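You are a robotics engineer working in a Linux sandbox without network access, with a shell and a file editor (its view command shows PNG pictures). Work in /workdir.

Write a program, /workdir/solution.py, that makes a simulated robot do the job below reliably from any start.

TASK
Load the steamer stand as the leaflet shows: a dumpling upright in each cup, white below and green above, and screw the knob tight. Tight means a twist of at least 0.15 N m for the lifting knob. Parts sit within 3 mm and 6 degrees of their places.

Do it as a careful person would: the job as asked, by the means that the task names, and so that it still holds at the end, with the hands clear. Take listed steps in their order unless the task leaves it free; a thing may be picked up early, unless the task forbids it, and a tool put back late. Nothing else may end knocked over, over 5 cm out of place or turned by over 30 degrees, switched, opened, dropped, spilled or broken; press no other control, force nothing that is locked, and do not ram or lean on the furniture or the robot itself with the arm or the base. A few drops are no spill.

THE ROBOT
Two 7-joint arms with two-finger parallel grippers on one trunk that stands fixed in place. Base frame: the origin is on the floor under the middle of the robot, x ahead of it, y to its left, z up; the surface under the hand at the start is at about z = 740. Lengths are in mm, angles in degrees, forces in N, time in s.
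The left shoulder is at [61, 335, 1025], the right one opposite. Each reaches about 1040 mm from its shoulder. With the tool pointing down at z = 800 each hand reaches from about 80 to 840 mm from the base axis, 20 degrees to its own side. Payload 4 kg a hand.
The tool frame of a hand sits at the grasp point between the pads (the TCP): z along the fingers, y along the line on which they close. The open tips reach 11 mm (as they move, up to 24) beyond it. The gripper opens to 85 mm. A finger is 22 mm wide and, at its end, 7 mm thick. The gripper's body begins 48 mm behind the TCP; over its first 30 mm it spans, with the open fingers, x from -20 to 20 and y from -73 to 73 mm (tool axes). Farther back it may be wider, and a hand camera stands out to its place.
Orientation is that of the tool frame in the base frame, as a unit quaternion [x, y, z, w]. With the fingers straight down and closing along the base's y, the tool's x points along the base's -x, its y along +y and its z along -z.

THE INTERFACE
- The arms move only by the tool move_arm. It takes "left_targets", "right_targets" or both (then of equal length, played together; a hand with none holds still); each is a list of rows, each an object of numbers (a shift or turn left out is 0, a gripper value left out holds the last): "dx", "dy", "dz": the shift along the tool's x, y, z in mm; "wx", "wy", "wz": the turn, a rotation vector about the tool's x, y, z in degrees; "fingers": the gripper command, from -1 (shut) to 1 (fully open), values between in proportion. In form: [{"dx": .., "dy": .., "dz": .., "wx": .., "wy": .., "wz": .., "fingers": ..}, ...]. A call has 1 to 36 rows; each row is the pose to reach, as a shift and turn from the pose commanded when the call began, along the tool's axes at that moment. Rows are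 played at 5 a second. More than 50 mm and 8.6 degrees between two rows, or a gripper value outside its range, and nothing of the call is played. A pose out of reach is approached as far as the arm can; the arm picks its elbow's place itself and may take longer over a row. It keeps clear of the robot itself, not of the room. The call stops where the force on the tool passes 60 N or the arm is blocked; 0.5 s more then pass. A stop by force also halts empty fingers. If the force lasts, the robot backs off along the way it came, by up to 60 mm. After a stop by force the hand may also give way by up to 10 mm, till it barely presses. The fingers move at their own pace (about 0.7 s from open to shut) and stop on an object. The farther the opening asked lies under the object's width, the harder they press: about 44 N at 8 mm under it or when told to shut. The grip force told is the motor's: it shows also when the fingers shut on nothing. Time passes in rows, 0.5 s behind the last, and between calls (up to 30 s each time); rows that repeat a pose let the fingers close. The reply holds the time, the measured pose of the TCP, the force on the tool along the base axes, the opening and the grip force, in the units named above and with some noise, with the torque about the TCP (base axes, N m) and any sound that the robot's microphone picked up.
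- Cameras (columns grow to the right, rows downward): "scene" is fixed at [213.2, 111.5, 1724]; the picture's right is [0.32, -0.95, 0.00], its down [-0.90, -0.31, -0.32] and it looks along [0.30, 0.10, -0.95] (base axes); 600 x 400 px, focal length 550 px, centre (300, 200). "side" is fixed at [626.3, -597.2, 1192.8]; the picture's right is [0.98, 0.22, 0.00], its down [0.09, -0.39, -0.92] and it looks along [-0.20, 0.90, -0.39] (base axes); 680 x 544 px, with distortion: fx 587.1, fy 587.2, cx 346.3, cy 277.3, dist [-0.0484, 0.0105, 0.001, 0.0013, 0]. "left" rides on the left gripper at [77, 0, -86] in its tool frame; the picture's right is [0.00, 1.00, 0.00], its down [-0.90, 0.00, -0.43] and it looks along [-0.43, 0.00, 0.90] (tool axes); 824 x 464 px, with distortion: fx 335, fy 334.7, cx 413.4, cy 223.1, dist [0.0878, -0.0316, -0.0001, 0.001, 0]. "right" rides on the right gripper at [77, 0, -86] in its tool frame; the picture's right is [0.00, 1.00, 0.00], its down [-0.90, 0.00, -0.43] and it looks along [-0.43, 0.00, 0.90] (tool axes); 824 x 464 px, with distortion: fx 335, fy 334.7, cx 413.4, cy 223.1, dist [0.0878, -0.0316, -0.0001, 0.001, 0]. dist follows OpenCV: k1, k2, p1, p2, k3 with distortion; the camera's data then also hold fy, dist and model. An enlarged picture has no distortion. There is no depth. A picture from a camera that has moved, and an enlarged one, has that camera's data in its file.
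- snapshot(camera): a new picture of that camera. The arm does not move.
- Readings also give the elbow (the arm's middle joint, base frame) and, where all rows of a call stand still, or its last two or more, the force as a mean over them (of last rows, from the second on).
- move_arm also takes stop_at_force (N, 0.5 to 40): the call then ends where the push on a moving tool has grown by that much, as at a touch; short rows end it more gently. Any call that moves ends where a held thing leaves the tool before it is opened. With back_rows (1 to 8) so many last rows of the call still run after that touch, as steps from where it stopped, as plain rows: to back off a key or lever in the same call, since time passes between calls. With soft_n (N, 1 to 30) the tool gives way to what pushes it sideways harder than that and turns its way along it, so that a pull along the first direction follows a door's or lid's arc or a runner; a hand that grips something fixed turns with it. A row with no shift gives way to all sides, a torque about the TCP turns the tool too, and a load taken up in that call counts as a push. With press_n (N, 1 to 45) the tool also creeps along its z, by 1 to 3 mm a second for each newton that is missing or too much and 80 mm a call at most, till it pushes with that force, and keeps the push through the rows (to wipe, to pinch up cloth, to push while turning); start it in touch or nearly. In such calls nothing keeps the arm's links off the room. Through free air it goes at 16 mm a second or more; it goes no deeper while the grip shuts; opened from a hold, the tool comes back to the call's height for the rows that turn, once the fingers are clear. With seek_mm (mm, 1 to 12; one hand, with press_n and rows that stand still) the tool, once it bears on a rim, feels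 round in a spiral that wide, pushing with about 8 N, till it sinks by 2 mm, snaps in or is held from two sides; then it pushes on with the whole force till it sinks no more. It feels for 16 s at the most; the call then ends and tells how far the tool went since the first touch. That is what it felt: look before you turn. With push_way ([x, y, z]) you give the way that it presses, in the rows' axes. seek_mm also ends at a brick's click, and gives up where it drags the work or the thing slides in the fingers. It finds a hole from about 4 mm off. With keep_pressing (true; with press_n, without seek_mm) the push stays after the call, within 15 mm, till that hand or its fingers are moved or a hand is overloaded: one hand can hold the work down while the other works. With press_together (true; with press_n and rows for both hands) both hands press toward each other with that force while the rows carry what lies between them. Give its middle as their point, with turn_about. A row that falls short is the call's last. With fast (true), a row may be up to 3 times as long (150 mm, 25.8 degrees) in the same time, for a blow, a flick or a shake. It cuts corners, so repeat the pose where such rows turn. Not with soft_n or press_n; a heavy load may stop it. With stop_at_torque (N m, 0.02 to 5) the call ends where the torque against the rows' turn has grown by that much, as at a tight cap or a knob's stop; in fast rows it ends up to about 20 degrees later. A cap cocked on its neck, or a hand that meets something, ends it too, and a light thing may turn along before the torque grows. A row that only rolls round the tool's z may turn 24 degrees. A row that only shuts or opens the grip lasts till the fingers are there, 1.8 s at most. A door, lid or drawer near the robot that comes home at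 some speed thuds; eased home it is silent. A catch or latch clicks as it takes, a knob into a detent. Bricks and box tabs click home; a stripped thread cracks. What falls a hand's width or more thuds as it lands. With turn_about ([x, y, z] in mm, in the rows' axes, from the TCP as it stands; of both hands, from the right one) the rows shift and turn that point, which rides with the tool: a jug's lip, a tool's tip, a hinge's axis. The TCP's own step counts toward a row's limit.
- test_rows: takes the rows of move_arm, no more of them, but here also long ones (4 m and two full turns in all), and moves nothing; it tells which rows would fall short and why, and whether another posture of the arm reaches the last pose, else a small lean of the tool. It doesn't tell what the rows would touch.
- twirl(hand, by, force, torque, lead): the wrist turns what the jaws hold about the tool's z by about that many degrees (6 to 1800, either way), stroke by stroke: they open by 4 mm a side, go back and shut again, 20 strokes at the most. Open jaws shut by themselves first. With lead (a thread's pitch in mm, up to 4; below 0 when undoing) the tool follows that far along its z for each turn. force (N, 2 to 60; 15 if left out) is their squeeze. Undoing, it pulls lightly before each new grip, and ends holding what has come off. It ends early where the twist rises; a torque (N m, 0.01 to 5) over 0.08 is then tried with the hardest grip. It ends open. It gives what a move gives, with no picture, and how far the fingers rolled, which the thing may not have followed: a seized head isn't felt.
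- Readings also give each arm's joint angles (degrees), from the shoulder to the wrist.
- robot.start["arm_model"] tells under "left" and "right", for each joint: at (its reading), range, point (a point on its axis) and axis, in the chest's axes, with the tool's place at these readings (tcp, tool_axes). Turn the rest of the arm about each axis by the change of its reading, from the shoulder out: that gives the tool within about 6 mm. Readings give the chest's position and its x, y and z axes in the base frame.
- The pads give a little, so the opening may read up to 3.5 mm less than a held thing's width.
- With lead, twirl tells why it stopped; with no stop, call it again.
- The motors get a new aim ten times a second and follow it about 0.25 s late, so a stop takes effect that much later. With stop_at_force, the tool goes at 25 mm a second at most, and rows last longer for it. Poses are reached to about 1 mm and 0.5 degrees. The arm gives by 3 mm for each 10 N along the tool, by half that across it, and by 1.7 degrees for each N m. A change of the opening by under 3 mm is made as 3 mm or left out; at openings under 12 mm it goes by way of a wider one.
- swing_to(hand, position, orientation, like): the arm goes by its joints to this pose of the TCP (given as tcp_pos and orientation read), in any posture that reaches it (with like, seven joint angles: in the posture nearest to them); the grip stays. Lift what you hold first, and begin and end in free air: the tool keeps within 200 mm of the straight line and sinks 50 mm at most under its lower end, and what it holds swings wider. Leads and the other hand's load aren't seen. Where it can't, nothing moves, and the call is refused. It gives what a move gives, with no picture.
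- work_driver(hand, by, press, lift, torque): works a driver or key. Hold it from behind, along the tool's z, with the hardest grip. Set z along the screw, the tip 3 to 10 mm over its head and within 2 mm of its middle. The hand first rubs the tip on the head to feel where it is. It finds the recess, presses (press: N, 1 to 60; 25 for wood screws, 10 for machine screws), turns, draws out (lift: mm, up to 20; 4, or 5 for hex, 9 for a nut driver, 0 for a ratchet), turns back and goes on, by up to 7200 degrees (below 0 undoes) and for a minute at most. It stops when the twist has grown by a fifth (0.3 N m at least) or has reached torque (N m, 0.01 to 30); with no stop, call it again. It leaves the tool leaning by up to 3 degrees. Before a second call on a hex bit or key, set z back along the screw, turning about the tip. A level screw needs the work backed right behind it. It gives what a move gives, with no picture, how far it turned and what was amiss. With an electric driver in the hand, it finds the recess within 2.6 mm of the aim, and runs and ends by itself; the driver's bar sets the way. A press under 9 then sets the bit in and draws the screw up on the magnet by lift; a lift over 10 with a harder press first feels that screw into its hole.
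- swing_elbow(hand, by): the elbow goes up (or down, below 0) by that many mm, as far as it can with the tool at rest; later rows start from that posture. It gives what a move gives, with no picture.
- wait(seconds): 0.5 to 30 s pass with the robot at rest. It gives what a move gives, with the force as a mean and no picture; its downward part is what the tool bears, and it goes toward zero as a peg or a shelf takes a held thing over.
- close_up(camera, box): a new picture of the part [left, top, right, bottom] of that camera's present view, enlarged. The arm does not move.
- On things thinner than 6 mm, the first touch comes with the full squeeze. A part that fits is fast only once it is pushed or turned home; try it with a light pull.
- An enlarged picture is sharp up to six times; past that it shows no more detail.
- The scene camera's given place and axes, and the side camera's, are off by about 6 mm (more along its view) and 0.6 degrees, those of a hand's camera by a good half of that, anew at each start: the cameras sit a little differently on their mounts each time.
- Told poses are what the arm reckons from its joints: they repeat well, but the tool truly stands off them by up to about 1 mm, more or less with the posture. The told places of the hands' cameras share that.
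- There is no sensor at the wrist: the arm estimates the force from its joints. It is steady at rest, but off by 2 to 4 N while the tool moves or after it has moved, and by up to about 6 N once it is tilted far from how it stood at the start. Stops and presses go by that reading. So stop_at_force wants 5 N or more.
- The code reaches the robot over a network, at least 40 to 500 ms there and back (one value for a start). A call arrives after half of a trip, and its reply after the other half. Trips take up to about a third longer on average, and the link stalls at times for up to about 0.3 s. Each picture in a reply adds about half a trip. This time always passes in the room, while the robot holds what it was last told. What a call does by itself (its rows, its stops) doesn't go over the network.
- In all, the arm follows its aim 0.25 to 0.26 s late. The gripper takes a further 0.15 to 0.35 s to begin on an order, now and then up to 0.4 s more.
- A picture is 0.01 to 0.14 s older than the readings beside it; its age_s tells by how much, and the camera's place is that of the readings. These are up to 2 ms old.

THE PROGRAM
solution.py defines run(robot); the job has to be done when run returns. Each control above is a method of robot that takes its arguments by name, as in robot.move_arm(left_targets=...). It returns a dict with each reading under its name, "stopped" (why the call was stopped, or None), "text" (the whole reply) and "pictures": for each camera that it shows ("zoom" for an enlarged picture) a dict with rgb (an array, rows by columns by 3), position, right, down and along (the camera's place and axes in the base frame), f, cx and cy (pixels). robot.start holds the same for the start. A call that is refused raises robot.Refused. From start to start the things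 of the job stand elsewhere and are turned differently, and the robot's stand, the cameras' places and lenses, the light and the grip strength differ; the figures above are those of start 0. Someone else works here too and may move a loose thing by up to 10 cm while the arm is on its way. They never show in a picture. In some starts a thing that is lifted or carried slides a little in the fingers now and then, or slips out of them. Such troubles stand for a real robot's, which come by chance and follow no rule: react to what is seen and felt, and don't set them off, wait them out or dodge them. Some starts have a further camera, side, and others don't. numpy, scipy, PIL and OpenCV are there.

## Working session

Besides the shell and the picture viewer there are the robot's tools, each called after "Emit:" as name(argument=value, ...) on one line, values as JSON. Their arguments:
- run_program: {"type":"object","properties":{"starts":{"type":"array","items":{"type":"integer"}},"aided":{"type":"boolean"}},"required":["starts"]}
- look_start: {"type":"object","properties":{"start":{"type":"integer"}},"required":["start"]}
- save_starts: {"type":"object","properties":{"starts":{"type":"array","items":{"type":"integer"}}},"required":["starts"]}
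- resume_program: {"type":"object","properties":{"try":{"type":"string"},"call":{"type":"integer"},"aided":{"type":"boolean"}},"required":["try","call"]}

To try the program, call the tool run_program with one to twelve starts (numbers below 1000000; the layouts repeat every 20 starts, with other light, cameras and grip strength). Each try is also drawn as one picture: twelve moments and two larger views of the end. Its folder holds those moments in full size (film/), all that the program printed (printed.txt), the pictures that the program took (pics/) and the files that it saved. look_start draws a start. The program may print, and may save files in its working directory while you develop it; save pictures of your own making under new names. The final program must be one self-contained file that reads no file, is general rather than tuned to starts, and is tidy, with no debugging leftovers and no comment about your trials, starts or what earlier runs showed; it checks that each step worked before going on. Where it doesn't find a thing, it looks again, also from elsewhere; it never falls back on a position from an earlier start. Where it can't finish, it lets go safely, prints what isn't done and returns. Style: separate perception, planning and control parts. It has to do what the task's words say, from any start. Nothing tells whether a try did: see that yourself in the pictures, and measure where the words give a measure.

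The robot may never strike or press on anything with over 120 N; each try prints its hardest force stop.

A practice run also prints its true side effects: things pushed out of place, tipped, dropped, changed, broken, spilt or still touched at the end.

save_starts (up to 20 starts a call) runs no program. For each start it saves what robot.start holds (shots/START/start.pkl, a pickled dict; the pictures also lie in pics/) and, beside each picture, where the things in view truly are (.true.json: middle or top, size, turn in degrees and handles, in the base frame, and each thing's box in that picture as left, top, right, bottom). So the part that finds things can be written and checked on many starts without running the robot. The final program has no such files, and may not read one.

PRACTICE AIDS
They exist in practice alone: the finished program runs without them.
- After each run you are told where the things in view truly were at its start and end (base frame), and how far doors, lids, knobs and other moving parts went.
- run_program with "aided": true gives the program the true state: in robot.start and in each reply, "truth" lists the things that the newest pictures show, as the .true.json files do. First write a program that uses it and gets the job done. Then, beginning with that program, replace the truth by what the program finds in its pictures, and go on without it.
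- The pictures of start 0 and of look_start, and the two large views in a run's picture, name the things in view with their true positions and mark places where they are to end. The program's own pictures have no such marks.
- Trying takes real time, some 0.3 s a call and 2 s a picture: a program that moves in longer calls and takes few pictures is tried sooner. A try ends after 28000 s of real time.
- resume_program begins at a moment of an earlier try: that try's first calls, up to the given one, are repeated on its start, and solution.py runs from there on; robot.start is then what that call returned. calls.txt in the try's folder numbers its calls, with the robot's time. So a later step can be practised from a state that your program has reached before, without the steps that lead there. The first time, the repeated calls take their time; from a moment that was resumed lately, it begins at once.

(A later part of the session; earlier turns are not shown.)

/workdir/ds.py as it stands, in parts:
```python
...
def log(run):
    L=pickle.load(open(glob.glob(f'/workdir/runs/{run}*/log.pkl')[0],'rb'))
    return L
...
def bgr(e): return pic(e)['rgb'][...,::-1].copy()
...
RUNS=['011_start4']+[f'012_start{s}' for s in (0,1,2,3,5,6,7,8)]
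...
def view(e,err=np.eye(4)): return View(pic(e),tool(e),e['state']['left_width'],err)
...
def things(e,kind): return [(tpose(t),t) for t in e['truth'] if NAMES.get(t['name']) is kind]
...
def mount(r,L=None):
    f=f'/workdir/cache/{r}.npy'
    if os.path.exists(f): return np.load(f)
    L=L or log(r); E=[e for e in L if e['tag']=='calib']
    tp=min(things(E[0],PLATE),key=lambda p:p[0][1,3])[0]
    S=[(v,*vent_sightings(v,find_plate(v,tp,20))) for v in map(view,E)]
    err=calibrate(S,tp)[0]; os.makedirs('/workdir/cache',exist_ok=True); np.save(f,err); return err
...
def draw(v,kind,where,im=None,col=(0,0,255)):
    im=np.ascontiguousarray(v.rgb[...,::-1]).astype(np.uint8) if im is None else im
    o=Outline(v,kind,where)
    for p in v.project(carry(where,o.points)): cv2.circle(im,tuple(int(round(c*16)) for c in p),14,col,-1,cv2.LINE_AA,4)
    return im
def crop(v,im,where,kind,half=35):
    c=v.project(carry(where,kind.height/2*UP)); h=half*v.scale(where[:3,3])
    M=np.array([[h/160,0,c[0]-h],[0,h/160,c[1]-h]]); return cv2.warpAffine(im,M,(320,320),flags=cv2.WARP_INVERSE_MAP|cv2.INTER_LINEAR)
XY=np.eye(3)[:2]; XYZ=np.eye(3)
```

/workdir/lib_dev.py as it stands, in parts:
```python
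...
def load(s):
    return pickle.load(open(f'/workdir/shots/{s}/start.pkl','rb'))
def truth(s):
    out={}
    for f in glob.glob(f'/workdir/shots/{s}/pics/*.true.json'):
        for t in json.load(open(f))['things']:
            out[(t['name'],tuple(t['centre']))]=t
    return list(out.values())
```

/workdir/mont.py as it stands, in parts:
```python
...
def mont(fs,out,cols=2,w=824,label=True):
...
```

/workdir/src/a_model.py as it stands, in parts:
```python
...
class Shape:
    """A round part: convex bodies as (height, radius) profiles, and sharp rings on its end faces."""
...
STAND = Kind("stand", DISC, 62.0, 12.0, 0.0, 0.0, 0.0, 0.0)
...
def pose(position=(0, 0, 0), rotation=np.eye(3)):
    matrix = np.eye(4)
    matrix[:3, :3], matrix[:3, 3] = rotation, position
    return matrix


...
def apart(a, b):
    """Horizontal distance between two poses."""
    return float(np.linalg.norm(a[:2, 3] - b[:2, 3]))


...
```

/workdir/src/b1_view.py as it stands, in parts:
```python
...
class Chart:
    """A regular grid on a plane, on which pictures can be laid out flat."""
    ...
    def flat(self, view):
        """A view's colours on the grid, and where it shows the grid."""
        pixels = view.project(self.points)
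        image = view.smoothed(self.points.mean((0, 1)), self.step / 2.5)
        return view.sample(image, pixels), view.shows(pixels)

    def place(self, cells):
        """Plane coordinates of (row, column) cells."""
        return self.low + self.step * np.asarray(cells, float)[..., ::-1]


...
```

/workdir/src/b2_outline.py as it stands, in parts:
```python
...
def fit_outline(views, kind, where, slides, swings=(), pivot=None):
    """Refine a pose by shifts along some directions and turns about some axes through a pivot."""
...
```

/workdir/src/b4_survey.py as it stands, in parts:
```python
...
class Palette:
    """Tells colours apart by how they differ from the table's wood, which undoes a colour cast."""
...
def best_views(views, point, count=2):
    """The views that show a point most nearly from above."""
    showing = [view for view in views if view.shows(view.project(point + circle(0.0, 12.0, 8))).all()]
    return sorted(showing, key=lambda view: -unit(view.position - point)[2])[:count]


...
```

```bash
cd /workdir && cat t5.py; echo ------; cat t11.py; echo -----; cat t10.py; echo -----; cat lib_dev.py mont.py; echo ----; tail -60 solution.py; echo; cat runs/015_start3/printed.txt | head -40; ls runs
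```

```text
from ds import *
import dataclasses
D=pickle.load(open('cache/D.pkl','rb'))
def learn(name,kind,hs,rs,make):
    rs=np.array(rs,float); hs=np.array(hs,float)
    for it in range(5):
        k=dataclasses.replace(kind,shape=make(hs,rs)); A=np.zeros((len(rs),)*2); b=np.zeros(len(rs)); sup=[]
        for vs,tp in D[name]:
            f=fit_outline(vs,k,tp,XY); sup.append(f.support); w=f.pose; J=[];g=[];W=[]
            for v in vs:
                o=Outline(v,k,w); px,c=o.edges(v.smoothed(w[:3,3],.25),w,1.5)
                pr=lambda P:(v.project(carry(w,P))*o.normals).sum(1)/o.scale
                p0=pr(o.points); gap=(px*o.normals).sum(1)/o.scale-p0
                rad=unit(o.points*[1,1,0]); dr=pr(o.points+rad*.1)-p0; r0=np.hypot(*o.points[:,:2].T)
                B=np.stack([np.interp(o.points[:,2],hs,np.eye(len(hs))[j]) for j in range(len(hs))],1) if name in('dumpling','knob') else np.stack([r0>7.5,r0<7.5],1)
                J.append(np.c_[(pr(o.points+[.1,0,0])-p0)*10,(pr(o.points+[0,.1,0])-p0)*10,B*dr[:,None]*10]); g.append(gap); W.append(c**2/(1+(gap/.4)**2))
            J=np.vstack(J); g=np.concatenate(g); W=np.concatenate(W); H=J.T@(J*W[:,None]); h=J.T@(W*g)
            S=H[2:,:2]@np.linalg.inv(H[:2,:2]); A+=H[2:,2:]-S@H[:2,2:]; b+=h[2:]-S@h[:2]
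        rs+=np.linalg.solve(A+np.eye(len(rs))*5,b)
        print(name,np.round(np.mean(sup),3),np.round(rs,2))
    print(np.round(np.diag(A)))
learn('dumpling',WHITE,[0,3,6,9,12,15,18,21,25,30],[13,17,19,19.8,19.8,18.8,17,14,9.3,4.8],lambda h,r:Shape((tuple(zip(h,r)),)))
for n,k,H in (('sleeve',SHORT_SLEEVE,21),('long',LONG_SLEEVE,35)):
    learn(n,k,[0,1],[9.9,5.8],lambda h,r:Shape((((0,r[0]),(H,r[0])),),((H,r[0]),(H,r[1]))))
learn('knob',KNOB,[0,15.5,29.5,36.5,42,47,49,50],[9,9,7.8,16,16,16,15,13],lambda h,r:Shape((tuple(zip(h[:3],r[:3])),tuple(zip(h[2:],r[2:])))))
------
from ds import *
import time
for r in RUNS:
    L=log(r); err=mount(r,L); E=[e for e in L if e['tag']=='scan']; V=[view(e,err) for e in E]
    pal=Palette(V[0],Chart(pose((0,0,740)),(150,-300),(900,800),3.))
    print(r)
    for kind in (STAND,SHORT_SLEEVE,LONG_SLEEVE,KNOB,WHITE,GREEN):
        T=[p for e in E for p,_ in things(e,kind)]; t=time.time()
        F=find_standing(V,pal,kind,[740] if kind is STAND else [748,740],(150,-300),(720,640))
        good=[];bad=[]
        for f in F:
            d=min(np.linalg.norm(f.pose[:3,3]-p[:3,3]) for p in T)
            if d<4: good.append(f'{f.support:.2f}/{d:.1f}')
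            elif f.support>.25: bad.append(f'{f.support:.2f}@{f.pose[:3,3].round()}')
        print('  ',kind.name,*good,'| bad',*bad[:3],f'{time.time()-t:.1f}s')
-----
from ds import *
import lib_dev as l
from mont import mont
def tint(rgb):
    log=np.log(rgb+8.0); return np.stack([log[...,0]-log[...,2],log[...,1]-(log[...,0]+log[...,2])/2],-1)
ims=[]
for s in range(20):
    st=l.load(s); T=pose(st['left_tcp_pos'],Rotation.from_quat(st['left_orientation']).as_matrix())
    v=View(st['pictures']['left'],T,85,np.eye(4))
    ch=Chart(pose((0,0,740)),(150,-300),(900,800),3.)
    rgb,sh=ch.flat(v); t=tint(rgb)
    m=sh&(t[...,0]>.4)&(np.abs(t[...,1]-.03)<.15)
    ref=np.median(t[m],0); d=t-ref
    wood=sh&(np.abs(d[...,0])<.2)&(np.abs(d[...,1])<.08)
    wood=ndimage.binary_opening(wood,iterations=2)
    ys=np.flatnonzero(wood.sum(1)>8)
    print(s,ref.round(2),np.percentile(d[m],[2,10,90,98],axis=0).T.round(2).tolist(),ch.place([ys[-1],0])[1])
    im=rgb[...,::-1].astype(np.uint8)*sh[...,None]; im[wood&~ndimage.binary_erosion(wood)]=(0,0,255); ims.append(np.ascontiguousarray(im.transpose(1,0,2)[::-1,::-1]))
mont(ims,'pics/m.png',5,367)
-----
import pickle, json, glob, numpy as np
def load(s):
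    return pickle.load(open(f'/workdir/shots/{s}/start.pkl','rb'))
def truth(s):
    out={}
    for f in glob.glob(f'/workdir/shots/{s}/pics/*.true.json'):
        for t in json.load(open(f))['things']:
            out[(t['name'],tuple(t['centre']))]=t
    return list(out.values())
import cv2,sys,numpy as np,os
def mont(fs,out,cols=2,w=824,label=True):
    ims=[]
    for f in fs:
        im=cv2.imread(f) if isinstance(f,str) else f
        im=cv2.resize(im,(w,int(im.shape[0]*w/im.shape[1])),interpolation=cv2.INTER_AREA)
        if label and isinstance(f,str): cv2.putText(im,os.path.basename(f)[:-4],(5,20),0,.6,(0,0,255),2)
        ims.append(im)
    rows=[]
    for i in range(0,len(ims),cols):
        r=ims[i:i+cols]; h=max(x.shape[0] for x in r)
        r=[np.pad(x,((0,h-x.shape[0]),(0,0),(0,0))) for x in r]
        r+= [np.zeros((h,w,3),np.uint8)]*(cols-len(r))
        rows.append(np.hstack(r))
    cv2.imwrite(out,np.vstack(rows))
if __name__=='__main__':
    mont(sys.argv[3:],'/workdir/pics/m.png',int(sys.argv[1]),int(sys.argv[2]))
----
    def move(self, *poses, step=40.0, **options):
        """Go along straight lines through poses; tell why the arm stopped early, if it did."""
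        origin = here = self._present_coordinates()
        points = []
        for target in map(self._coordinates, poses):
            change = target - here
            rows = max(np.linalg.norm(change[:3]) / step, np.abs(change[3:]).sum() / self.ROW_TURN)
            if rows > 0.01 or not points:
                shares = np.linspace(0, 1, max(math.ceil(rows), 1) + 1)[1:]
                if rows > 0.5 and step > 10:
                    shares = np.r_[shares[0] / 3, shares[:-1], 1 - shares[0] / 3, 1.0]
                points += [here + change * share for share in shares]
                here = target
        while points:
            count = 1
            while (count < min(len(points), self.MAX_ROWS)
                   and np.abs(points[count] - origin)[3:].sum() < self.MAX_TURN):
                count += 1
            count = self._clear_rows(points[:count], may_swing=step > 10)
            if not count:
                return "the elbow would meet the wall"
            batch, points = points[:count], points[count:]
            stopped = self._play(batch if points else batch + batch[-1:], **options)
            if stopped:
                return stopped
            origin = batch[-1]
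        return None

    def feel(self, target, step=3.0, force=6.0):
        """Creep to a pose; tell whether something was touched on the way."""
        return self.move(target, step=step, stop_at_force=force) is not None

    def grip(self, opening):
        command = float(np.clip(2 * opening / FULL_OPENING - 1, -1, 1))
        for _ in range(3):
            if not self._send([{"fingers": command}] * 2):
                break
        self.reply = self.robot.wait(seconds=0.5)

    def twirl(self, angle, torque):
        self.reply = self.robot.twirl(hand=self.side, by=angle, force=15, torque=torque, lead=THREAD_PITCH)
        self.aim = self.pose
        return self.reply["stopped"]


def run(robot):
    def say(r,tag): print(tag,r['time_s'],r['left_tcp_pos'],r['left_joint angles'],r['left_elbow'],r['stopped'],r['left_width'])
    r=robot.start; say(r,'start'); print('arm_model' in r)
    M={'at': [22.02, 15.04, 51.61, 79.2, -11.73, 91.24, -151.67], 'point': [[60.0, 330.0, -128.4], [62.0, 335.0, 0.0], [115.0, 320.4, 203.2], [168.6, 294.5, 405.0], [355.0, 388.0, 408.5], [448.3, 438.1, 410.9], [448.5, 438.0, 243.4]], 'axis': [[0.0, 0.0, -1.0], [0.3749, 0.9271, 0.0], [0.2406, -0.0973, 0.9657], [-0.469, 0.8595, 0.2034], [0.8798, 0.4747, 0.0226], [-0.4748, 0.8801, 0.0001], [0.0007, 0.0005, -1.0]], 'tcp': [448.6, 438.1, 101.4], 'tool_axes': [[-1.0, -0.0003, -0.0007], [-0.0003, 1.0, 0.0005], [0.0007, 0.0005, -1.0]]}
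    K=Linkage({'arm_model':{'left':M},'chest position':[0,0,1024.8]},'left')
    def ik(q,T,lean):
        def res(q):
            F=K.forward(q)[0]
            return np.r_[F[:3,3]-T[:3,3],5*Rotation.from_matrix(F[:3,:3]@T[:3,:3].T).as_rotvec(degrees=True),K.elbow(q)[1]-lean]
        return least_squares(res,q).x
    for p,yaw,lean in (([532,435,884],90,-30),([532,435,884],90,-40),([532,435,884],90,0),([520,200,884],180,-30),([350,100,884],270,0),([532,435,884],90,-30)):
        T=tool_pose(p,yaw); q0=np.array(r['left_joint angles']); q0[6]=wrap(bearing(T[:3,3]-K.shoulder)-180-yaw); q=ik(q0,T,lean); print('   want',np.round(q,1))
        try:
            r=robot.swing_to(hand='left',position=p,orientation=Rotation.from_matrix(T[:3,:3]).as_quat().tolist(),like=q.tolist()); say(r,lean)
        except robot.Refused as e: print('refused',e)

start 224.4 [531.8, 434.8, 884.4] [-24.1, 34.4, -18.0, 92.5, 12.6, 55.0, 91.6] [273.0, 431.9, 1373.1] None 49.2
True
   want [ -4.3  33.1  12.9  93.3  -8.6  54.6 110.2]
-30 226.6 [532.2, 434.5, 883.9] [-4.4, 33.1, 12.6, 93.3, -8.2, 54.5, 109.8] [290.1, 353.0, 1377.1] None 49.2
   want [ -1.9  33.3  16.7  93.4 -11.1  54.9 112.4]
-40 227.5 [532.3, 434.1, 884.0] [-3.5, 33.1, 13.9, 93.3, -9.1, 54.6, 110.6] [290.8, 350.0, 1375.9] None 49.2
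   want [-11.8  32.9   1.4  93.   -0.9  54.1 103.5]
0 228.9 [532.0, 435.0, 884.2] [-12.2, 33.1, 0.8, 92.7, -0.5, 54.5, 103.2] [283.0, 384.1, 1376.9] None 49.2
   want [24.  32.5 12.8 94.5 -8.5 54.  -8.1]
-30 235.4 [519.9, 200.0, 883.8] [24.2, 32.5, 13.1, 94.4, -8.7, 54.2, -7.6] [270.0, 241.9, 1378.8] None 49.2
   want [  39.3   20.8    1.4  114.7   -0.7   44.4 -127.5]
0 242.2 [349.8, 100.3, 884.0] [40.1, 20.6, 2.2, 115.0, -0.9, 44.2, -127.3] [177.0, 237.9, 1418.1] None 49.2
   want [ -4.3  33.1  12.9  93.3  -8.6  54.6 110.2]
-30 255.0 [532.4, 435.3, 884.3] [-4.7, 33.2, 12.6, 92.9, -8.6, 55.0, 110.4] [290.9, 354.0, 1376.0] None 49.2
002_start0
003_start0
004_start0
005_start0
006_start0
007_start0
008_start0
009_start4
010_start4
011_start4
012_start0
012_start1
012_start2
012_start3
012_start5
012_start6
012_start7
012_start8
013_start0
014_start0
015_start3
```

View /workdir/start0/pics/000_scene.png

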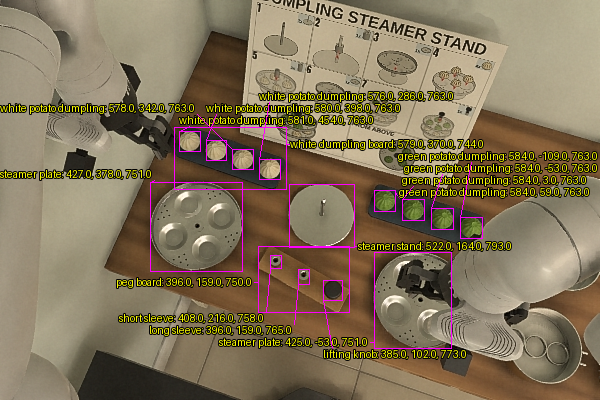

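View /workdir/start0/pics/000_side.png

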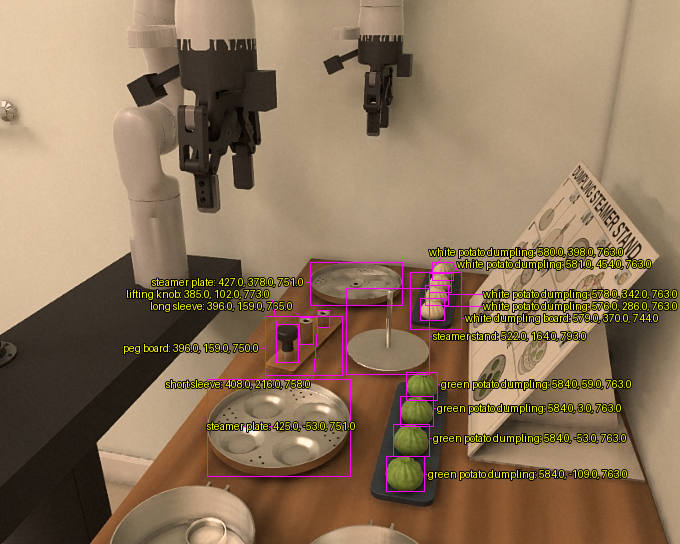

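```bash
cd /workdir && cat > t12.py <<'EOF'
from ds import *
from mont import mont
ims=[]
for r in RUNS[:6]:
    L=log(r); err=mount(r,L)
    E=[e for e in L if e['tag'] in('scan',)]+[e for e in L if e['tag'].startswith('overpost short')]+[e for e in L if e['tag'].startswith('standview')][:1]
    V=[view(e,err) for e in E[:4]]
    T=[(p,t) for e in E[:4] for p,t in things(e,STAND)][0]
    tp=pose([*T[1]['centre'][:2],740])
    bv=best_views(V,tp[:3,3])
    for v in bv[:1]+[view(e,err) for e in E[4:6]]:
        im=draw(v,STAND,tp); ims.append(crop(v,im,tp,STAND,85))
print(T[1])
mont(ims,'pics/m.png',6,320)
EOF
python t12.py
```

```text
{'name': 'steamer stand', 'centre': [408.0, 161.0, 793.0], 'size': [124.0, 124.0, 106.0], 'yaw': 88.0, 'tilt': 0, 'foot_top_z': [740.0, 846.0]}
```

View /workdir/pics/m.png

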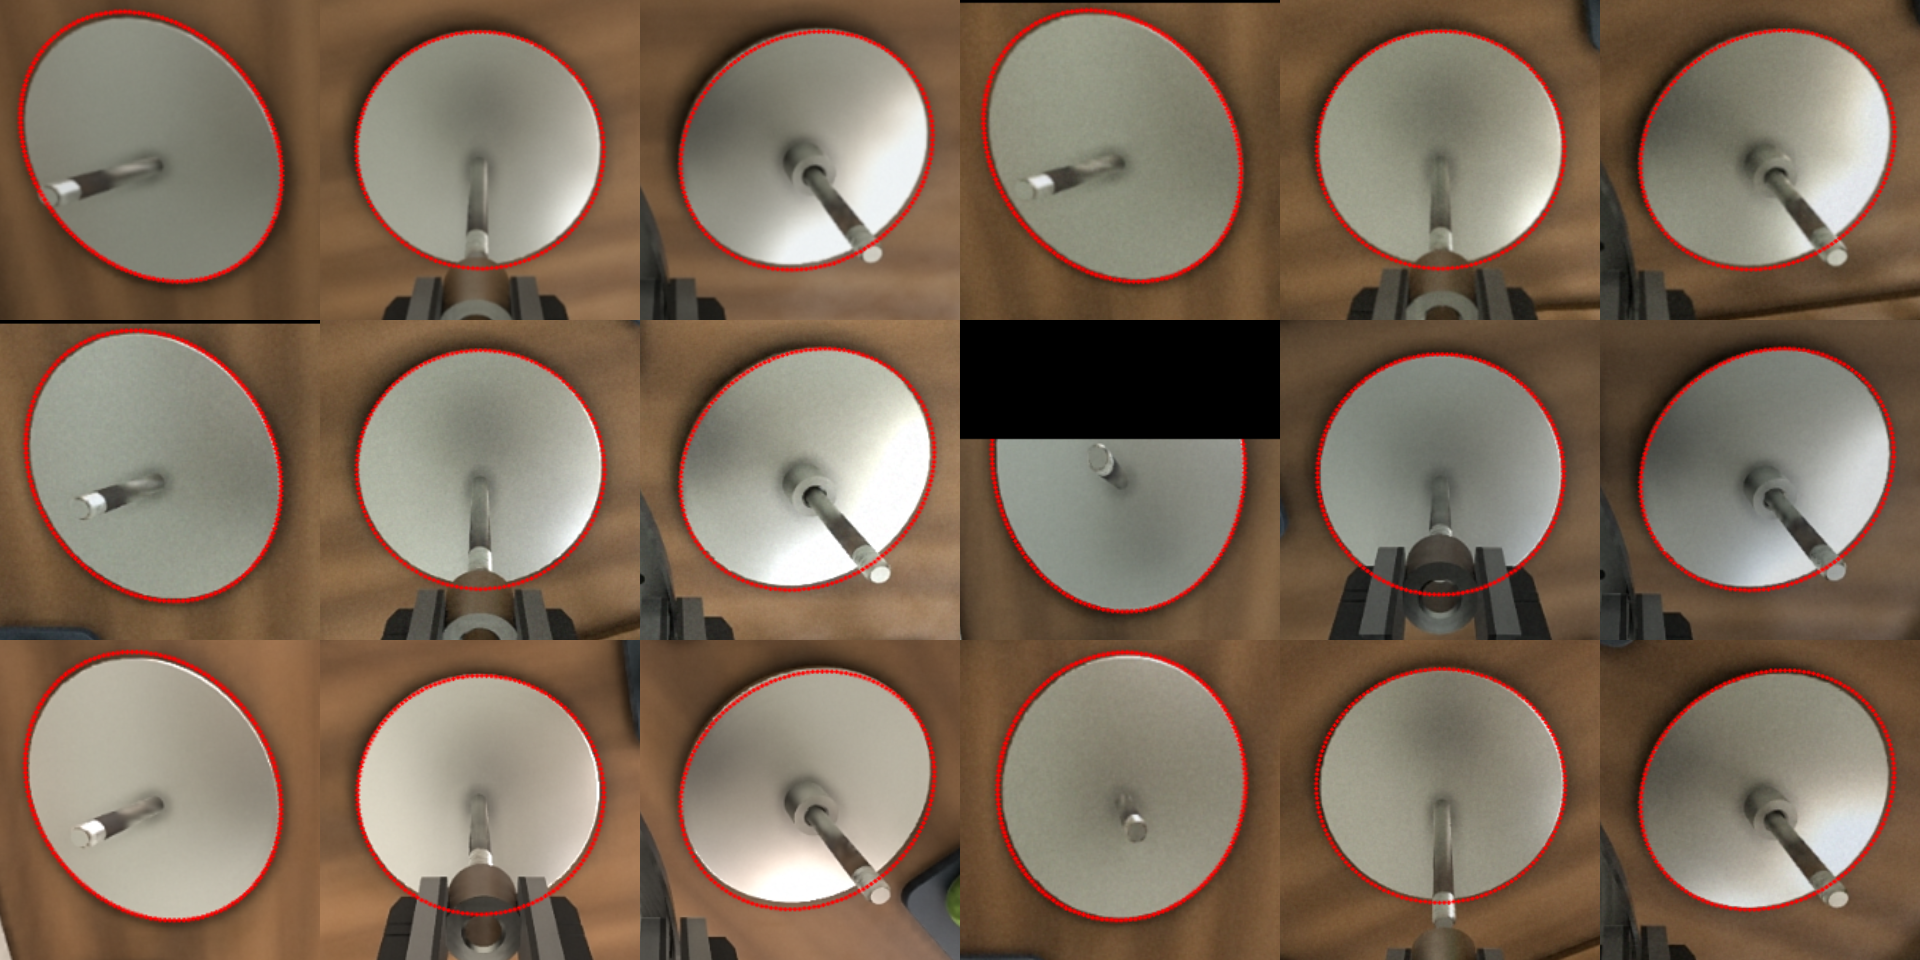

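```bash
cd /workdir && cat > t13.py <<'EOF'
from ds import *
import dataclasses
D=[]
for r in RUNS:
    L=log(r); err=mount(r,L)
    E=[e for e in L if e['tag'] in('scan',)]+[e for e in L if e['tag'].startswith('overpost short')]+[e for e in L if e['tag'].startswith('standview')][:1]
    V=[view(e,err) for e in E]
    T=[(p,t) for e in E[:4] for p,t in things(e,STAND)][0]
    tp=pose([*T[1]['centre'][:2],740])
    for v in best_views(V[:4],tp[:3,3])+V[4:]: D.append((r,v,tp))
for h in (4,6,7,8,9,10):
  for R in (59.5,60,60.5,61,61.5,62):
    k=dataclasses.replace(STAND,shape=Shape((((h,R),),)))
    F=[(fit_outline([v],k,tp,XY),tp) for r,v,tp in D[::2]]
    print(h,R,np.mean([f.support for f,_ in F]).round(3),np.sqrt(np.mean([apart(f.pose,tp)**2 for f,tp in F])).round(2),end=' | ')
  print()
EOF
python t13.py
```

```text
4 59.5 0.293 1.84 | 4 60 0.343 1.68 | 4 60.5 0.374 1.28 | 4 61 0.411 0.97 | 4 61.5 0.484 0.97 | 4 62 0.615 1.2 | 
6 59.5 0.299 1.69 | 6 60 0.369 1.63 | 6 60.5 0.411 1.24 | 6 61 0.473 0.96 | 6 61.5 0.6 0.93 | 6 62 0.76 1.12 | 
7 59.5 0.318 1.71 | 7 60 0.38 1.53 | 7 60.5 0.433 1.17 | 7 61 0.526 1.01 | 7 61.5 0.683 0.94 | 7 62 0.789 1.04 | 
8 59.5 0.342 1.67 | 8 60 0.403 1.47 | 8 60.5 0.466 1.17 | 8 61 0.589 1.0 | 8 61.5 0.755 0.97 | 8 62 0.772 1.02 | 
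9 59.5 0.361 1.6 | 9 60 0.426 1.36 | 9 60.5 0.523 1.21 | 9 61 0.67 1.05 | 9 61.5 0.789 1.02 | 9 62 0.709 0.97 | 
10 59.5 0.387 1.48 | 10 60 0.466 1.35 | 10 60.5 0.582 1.27 | 10 61 0.746 1.18 | 10 61.5 0.772 1.09 | 10 62 0.631 0.93 | 
```

```bash
cd /workdir && sed -i 's/^DISC = .*/DISC = Shape((((8, 61.7),),))/' src/a_model.py && cat > t12.py <<'EOF'
from ds import *
from mont import mont
ims=[]
for r in RUNS[0:7:2]:
    L=log(r); err=mount(r,L)
    E=[e for e in L if e['tag'] in('carried short sleeve','standview','carried long sleeve','carried lifting knob','carried knob','placed long sleeve')]
    print([e['tag'] for e in E])
    for e in E[:6]:
        T=things(e,STAND)
        if not T: ims.append(np.zeros((320,320,3),np.uint8)); continue
        v=view(e,err); tp=pose([*T[0][1]['centre'][:2],830])
        im=np.ascontiguousarray(v.rgb[...,::-1]).astype(np.uint8)
        c=crop(v,im,tp,STAND,28); ims.append(c)
    while len(ims)%6: ims.append(np.zeros((320,320,3),np.uint8))
mont(ims,'pics/m.png',6,320)
EOF
python t12.py
```

```text
['carried short sleeve', 'standview', 'carried long sleeve', 'placed long sleeve', 'standview', 'carried knob']
['carried short sleeve', 'standview', 'carried long sleeve', 'placed long sleeve', 'standview', 'carried knob']
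['carried short sleeve', 'standview', 'carried long sleeve', 'placed long sleeve', 'standview', 'carried knob']
['carried short sleeve', 'standview', 'carried long sleeve', 'placed long sleeve', 'standview', 'carried knob']
```

View /workdir/pics/m.png

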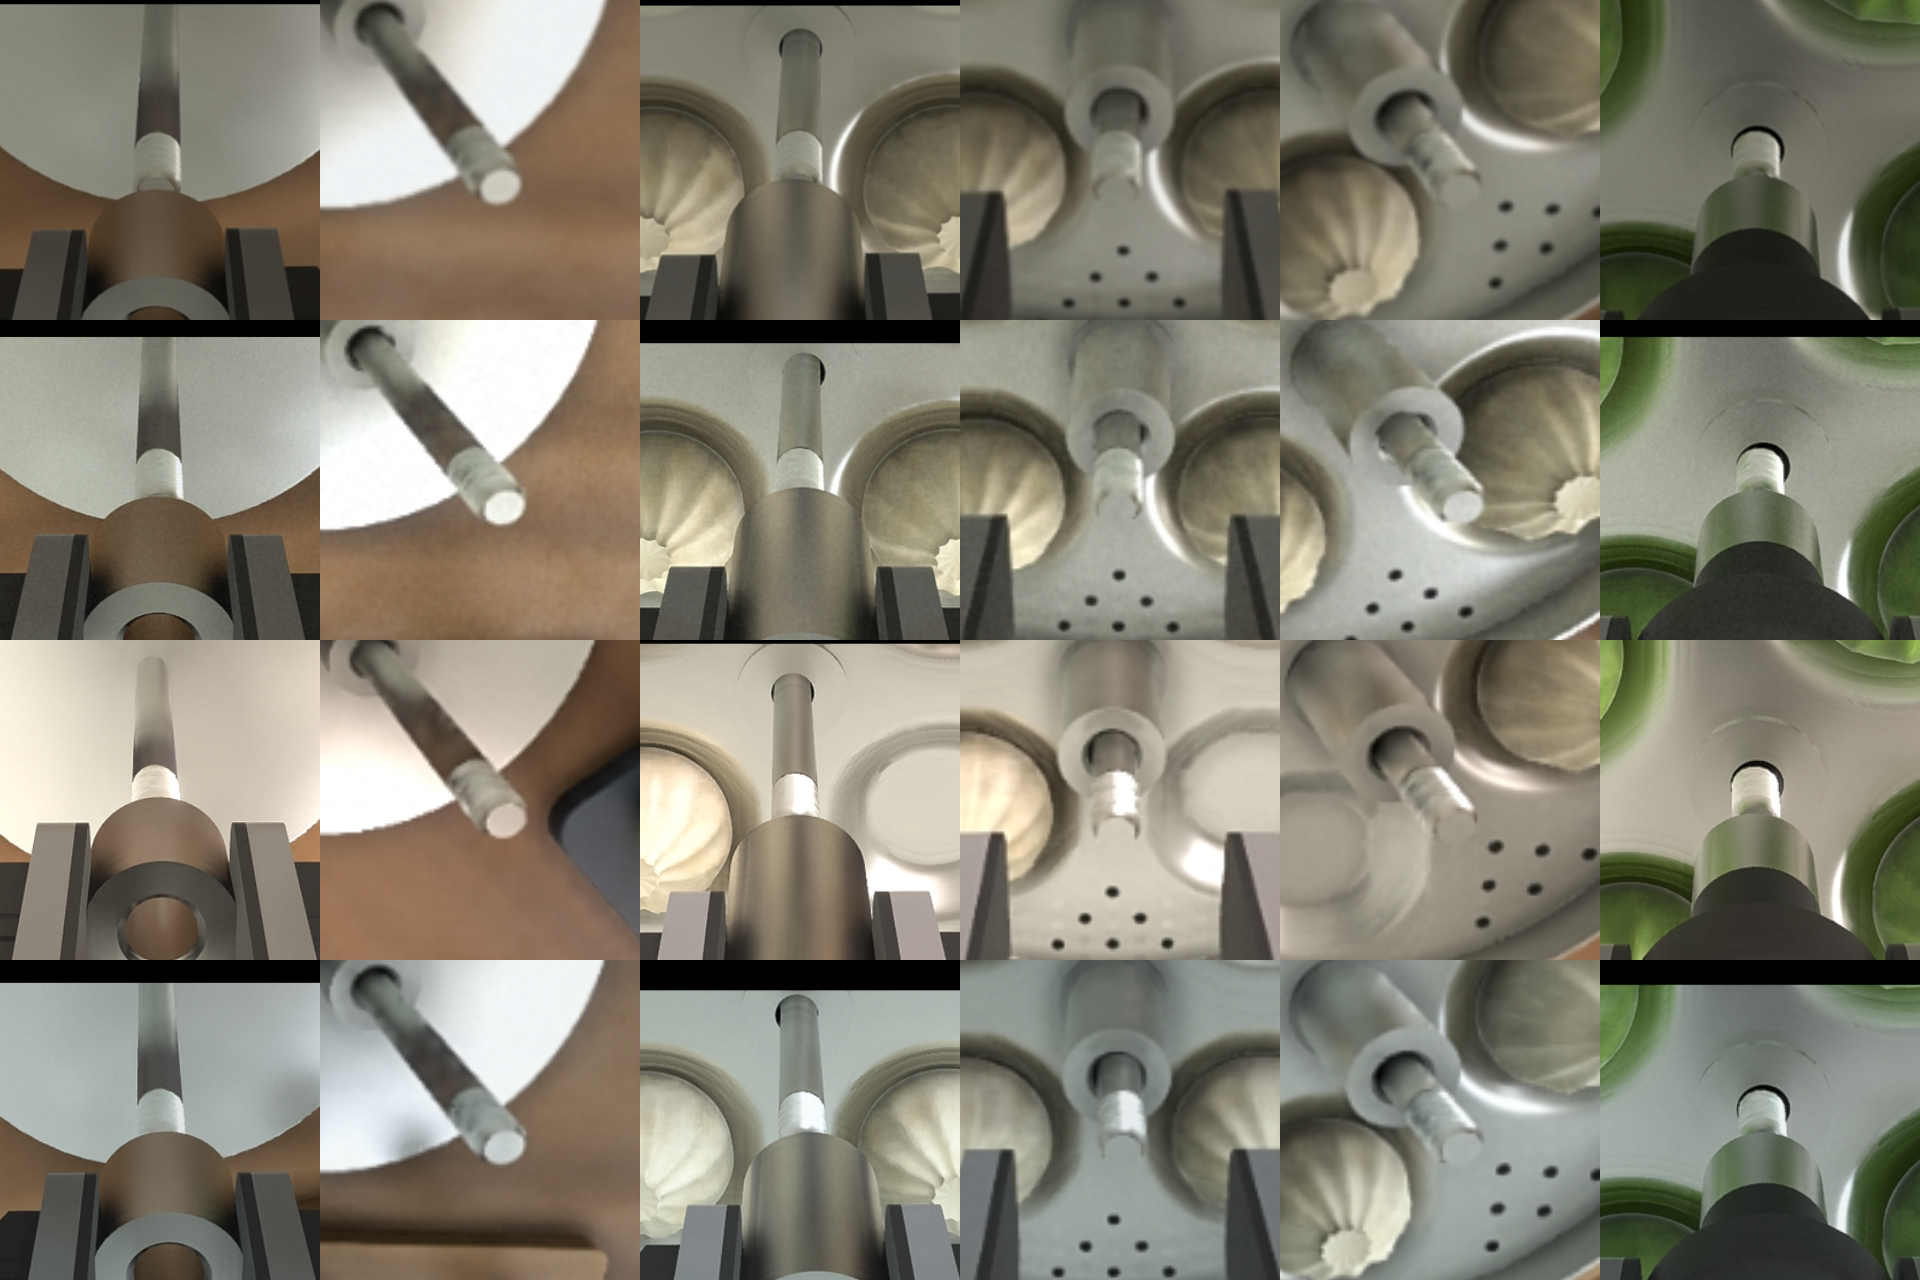

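```bash
cd /workdir && cat > t14.py <<'EOF'
from ds import *
from mont import mont
ims=[]
for r in ('012_start0','012_start5'):
    L=log(r); E=[e for e in L if e['tag']=='scan']
    ims+=[bgr(e) for e in E]
mont(ims,'pics/m.png',2,824)
import lib_dev as l
st=l.load(0); print(st['arm_model']['left'])
print({t['name'] for t in l.truth(0)})
EOF
python t14.py
```

```text
{'at': [8.95, 15.05, 31.66, 93.06, -8.13, 74.2, -155.95], 'range': [[-175.0, 175.0], [-126.0, 126.0], [-175.0, 175.0], [2.0, 145.0], [-175.0, 175.0], [-117.0, 117.0], [-175.0, 175.0]], 'point': [[60.0, 330.0, -128.4], [60.8, 335.3, 0.0], [115.8, 333.1, 203.2], [172.1, 318.7, 405.5], [357.6, 394.6, 347.8], [450.7, 436.0, 319.0], [450.8, 435.9, 151.5]], 'axis': [[0.0, 0.0, -1.0], [0.1556, 0.9878, 0.0], [0.2565, -0.0404, 0.9657], [-0.3683, 0.9197, 0.1363], [0.8786, 0.3922, -0.2723], [-0.4076, 0.9132, 0.0002], [-0.0002, 0.0002, -1.0]], 'slides': [False, False, False, False, False, False, False], 'tcp': [450.7, 435.9, 9.5], 'tool_axes': [[-1.0, 0.0, 0.0002], [0.0, 1.0, 0.0002], [-0.0002, 0.0002, -1.0]]}
{'steamer plate', 'white potato dumpling', 'peg board', 'lifting knob', 'steamer stand', 'short sleeve', 'white dumpling board', 'long sleeve', 'green potato dumpling'}
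```

View /workdir/pics/m.png

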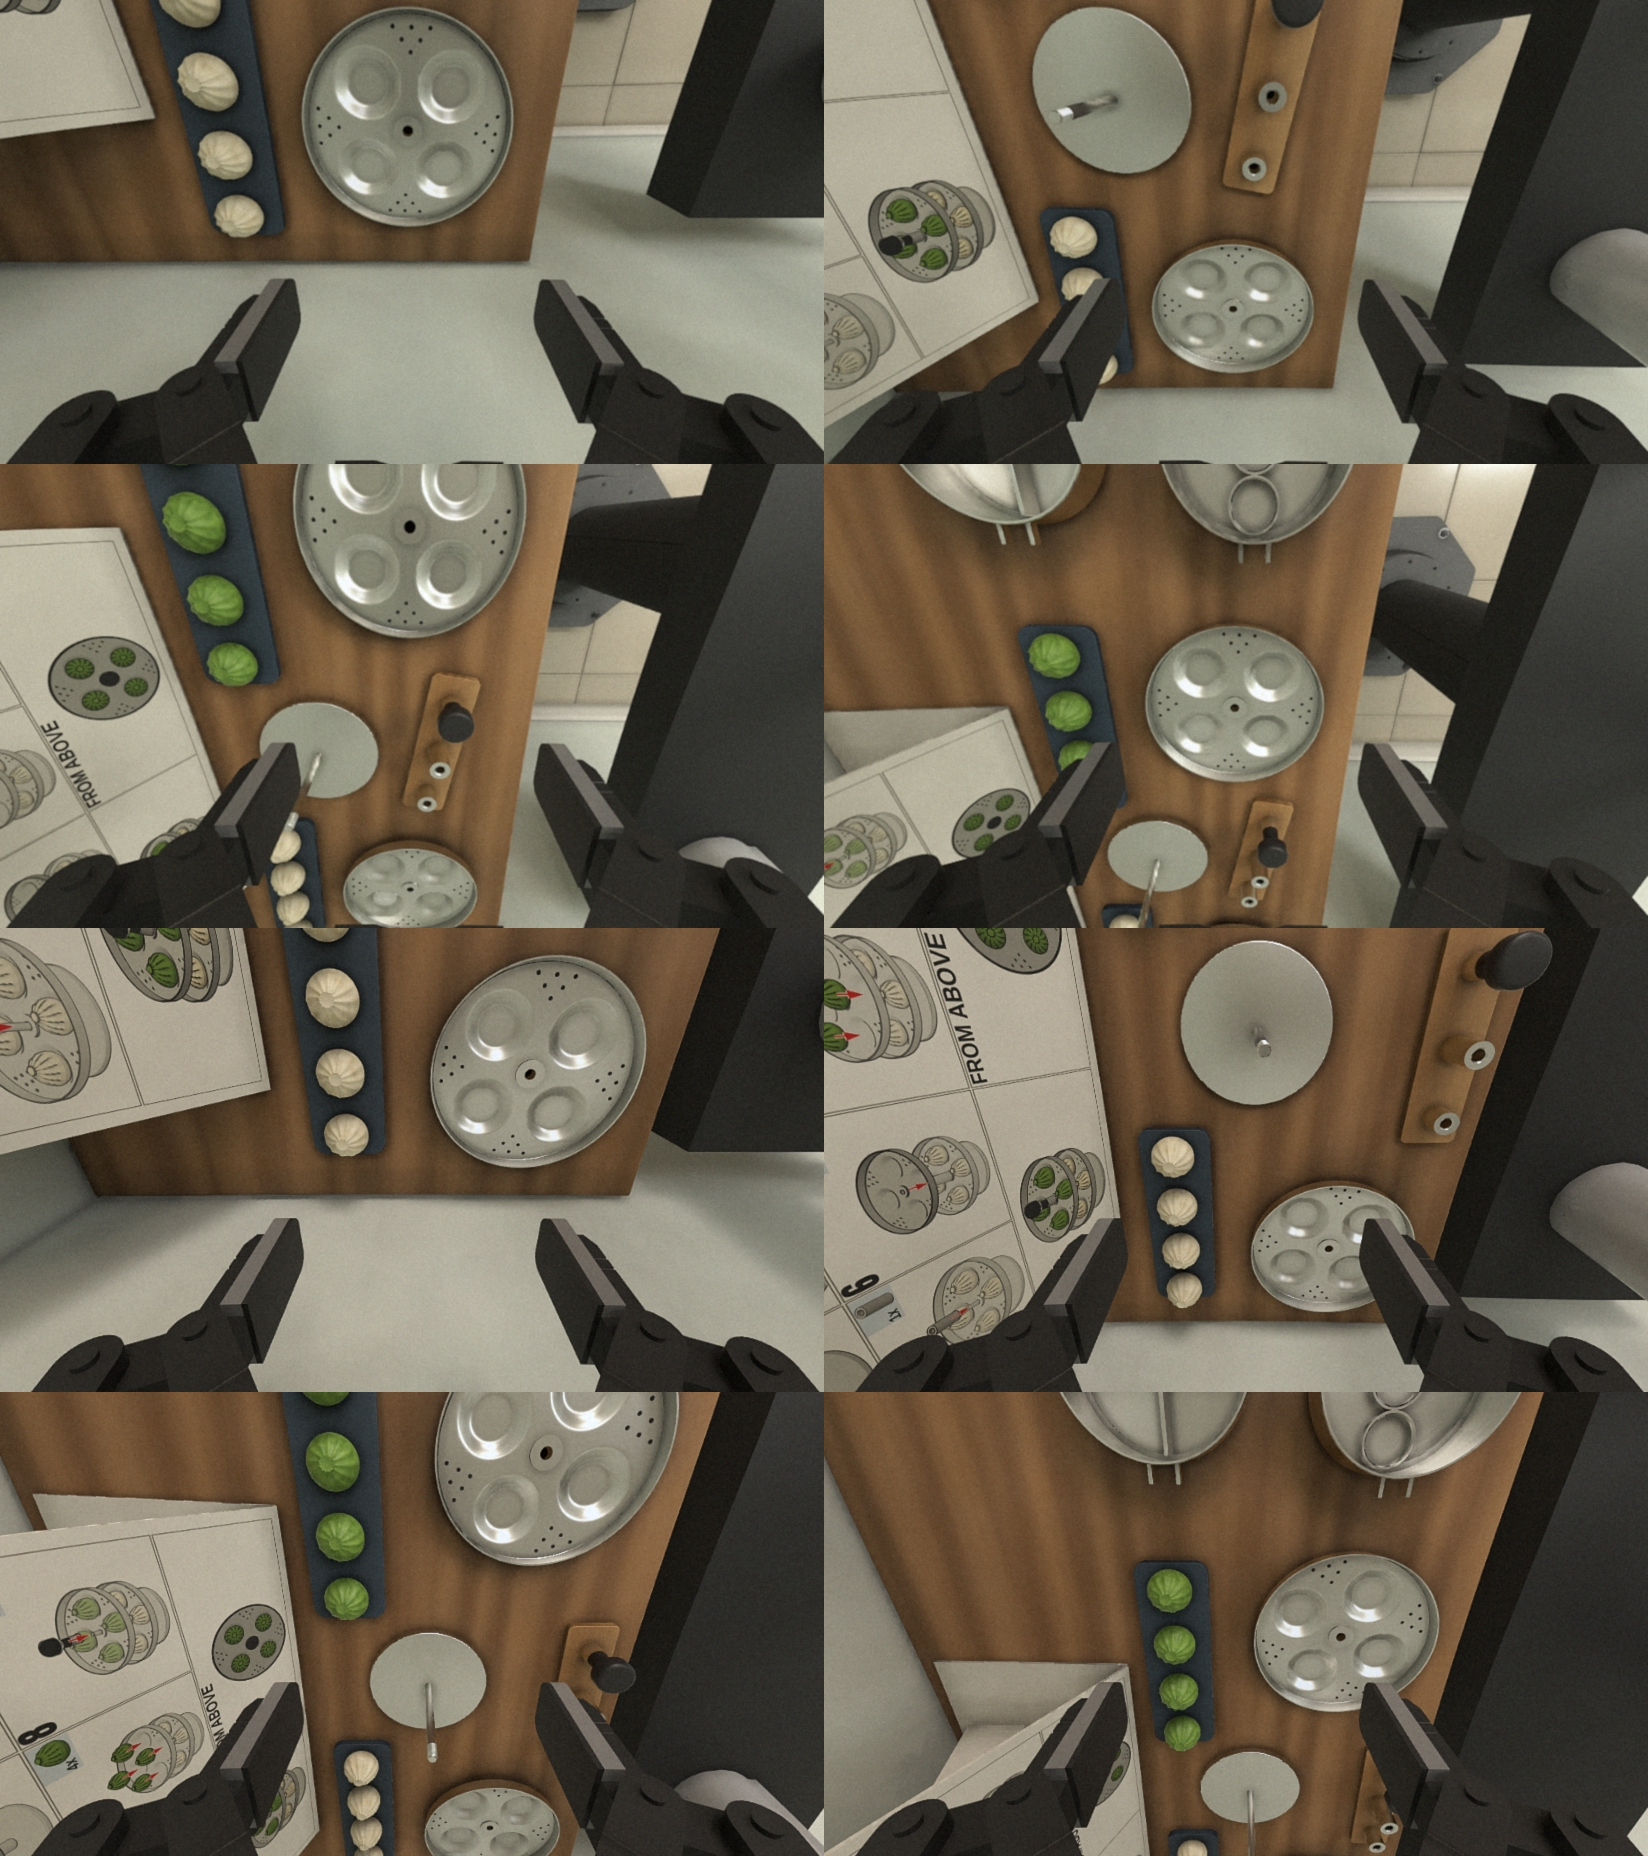

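```bash
cd /workdir && cat > t15.py <<'EOF'
from ds import *
import lib_dev as l
st=l.load(0); p=st['pictures']['side']
def ray(p,u,v):
    K=np.array([[p['f'],0,p['cx']],[0,p.get('fy',p['f']),p['cy']],[0,0,1]])
    x,y=cv2.undistortPoints(np.array([[[u,v]]],float),K,np.array(p.get('dist',[0]*5),float))[0,0]
    return np.array(p['position']),np.array(p['right'])*x+np.array(p['down'])*y+np.array(p['along'])
o,d=ray(p,469,456); f=o+d*(740-o[2])/d[2]; print('foot',f)
o,d=ray(p,659,240); t=o+d*(f[1]-o[1])/d[1]; print('top',t, np.degrees(np.arctan2(t[0]-f[0],t[2]-f[2])))
# limits from scan views
for r in RUNS:
    L=log(r); err=mount(r,L); E=[e for e in L if e['tag']=='scan']; V=[view(e,err) for e in E]
    ch=Chart(pose((0,0,740)),(100,-450),(950,800),3.)
    pal=Palette(V[0],ch)
    wood=np.zeros(ch.points.shape[:2],bool)
    for v in V:
        rgb,sh=ch.flat(v); wood|=ndimage.binary_opening(pal.wood(rgb)&sh&(rgb.mean(2)>25),iterations=2)
    lab,n=ndimage.label(wood); big=lab==np.argmax(np.bincount(lab[lab>0]))
    rows=np.flatnonzero(big.sum(1)>8); wall=ch.place([rows[-1],0])[1]
    far=np.array([np.flatnonzero(big[i])[-1] for i in rows]); near=np.array([np.flatnonzero(big[i])[0] for i in rows])
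    print(r,'wall',wall,'far',np.percentile(100+3*far,[2,10,20,30,40,50]),'near',np.percentile(100+3*near,[5,50]), 'right',ch.place([rows[0],0])[1])
    cv2.imwrite(f'pics/w_{r}.png',(big*200+wood*55).astype(np.uint8).T[::-1,::-1])
from mont import mont
mont([f'pics/w_{r}.png' for r in RUNS],'pics/m.png',3,417)
EOF
python t15.py
```

```text
foot [645.66195175 -44.74562459 740.        ]
top [ 794.91887494  -44.74562459 1014.51185469] 28.533703231057032
011_start4 wall 513.0 far [646. 646. 649. 649. 652. 652.] near [301. 301.] right -255.0
012_start0 wall 510.0 far [637. 637. 640. 643. 646. 649.] near [301. 304.] right -252.0
012_start1 wall 609.0 far [547. 547. 634. 637. 637. 637.] near [301. 304.] right -150.0
012_start2 wall 561.0 far [535. 535. 535. 538. 538. 538.] near [199. 199.] right -150.0
012_start3 wall 513.0 far [601. 601. 604. 604. 604. 604.] near [250. 253.] right -252.0
012_start5 wall 513.0 far [538. 538. 541. 544. 544. 547.] near [199. 199.] right -258.0
012_start6 wall 510.0 far [592. 592. 595. 595. 598. 598.] near [253. 253.] right -252.0
012_start7 wall 612.0 far [646. 646. 646. 649. 649. 649.] near [301. 301.] right -147.0
012_start8 wall 510.0 far [631.36 634.   637.   637.   640.   643.  ] near [301. 301.] right -258.0
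```

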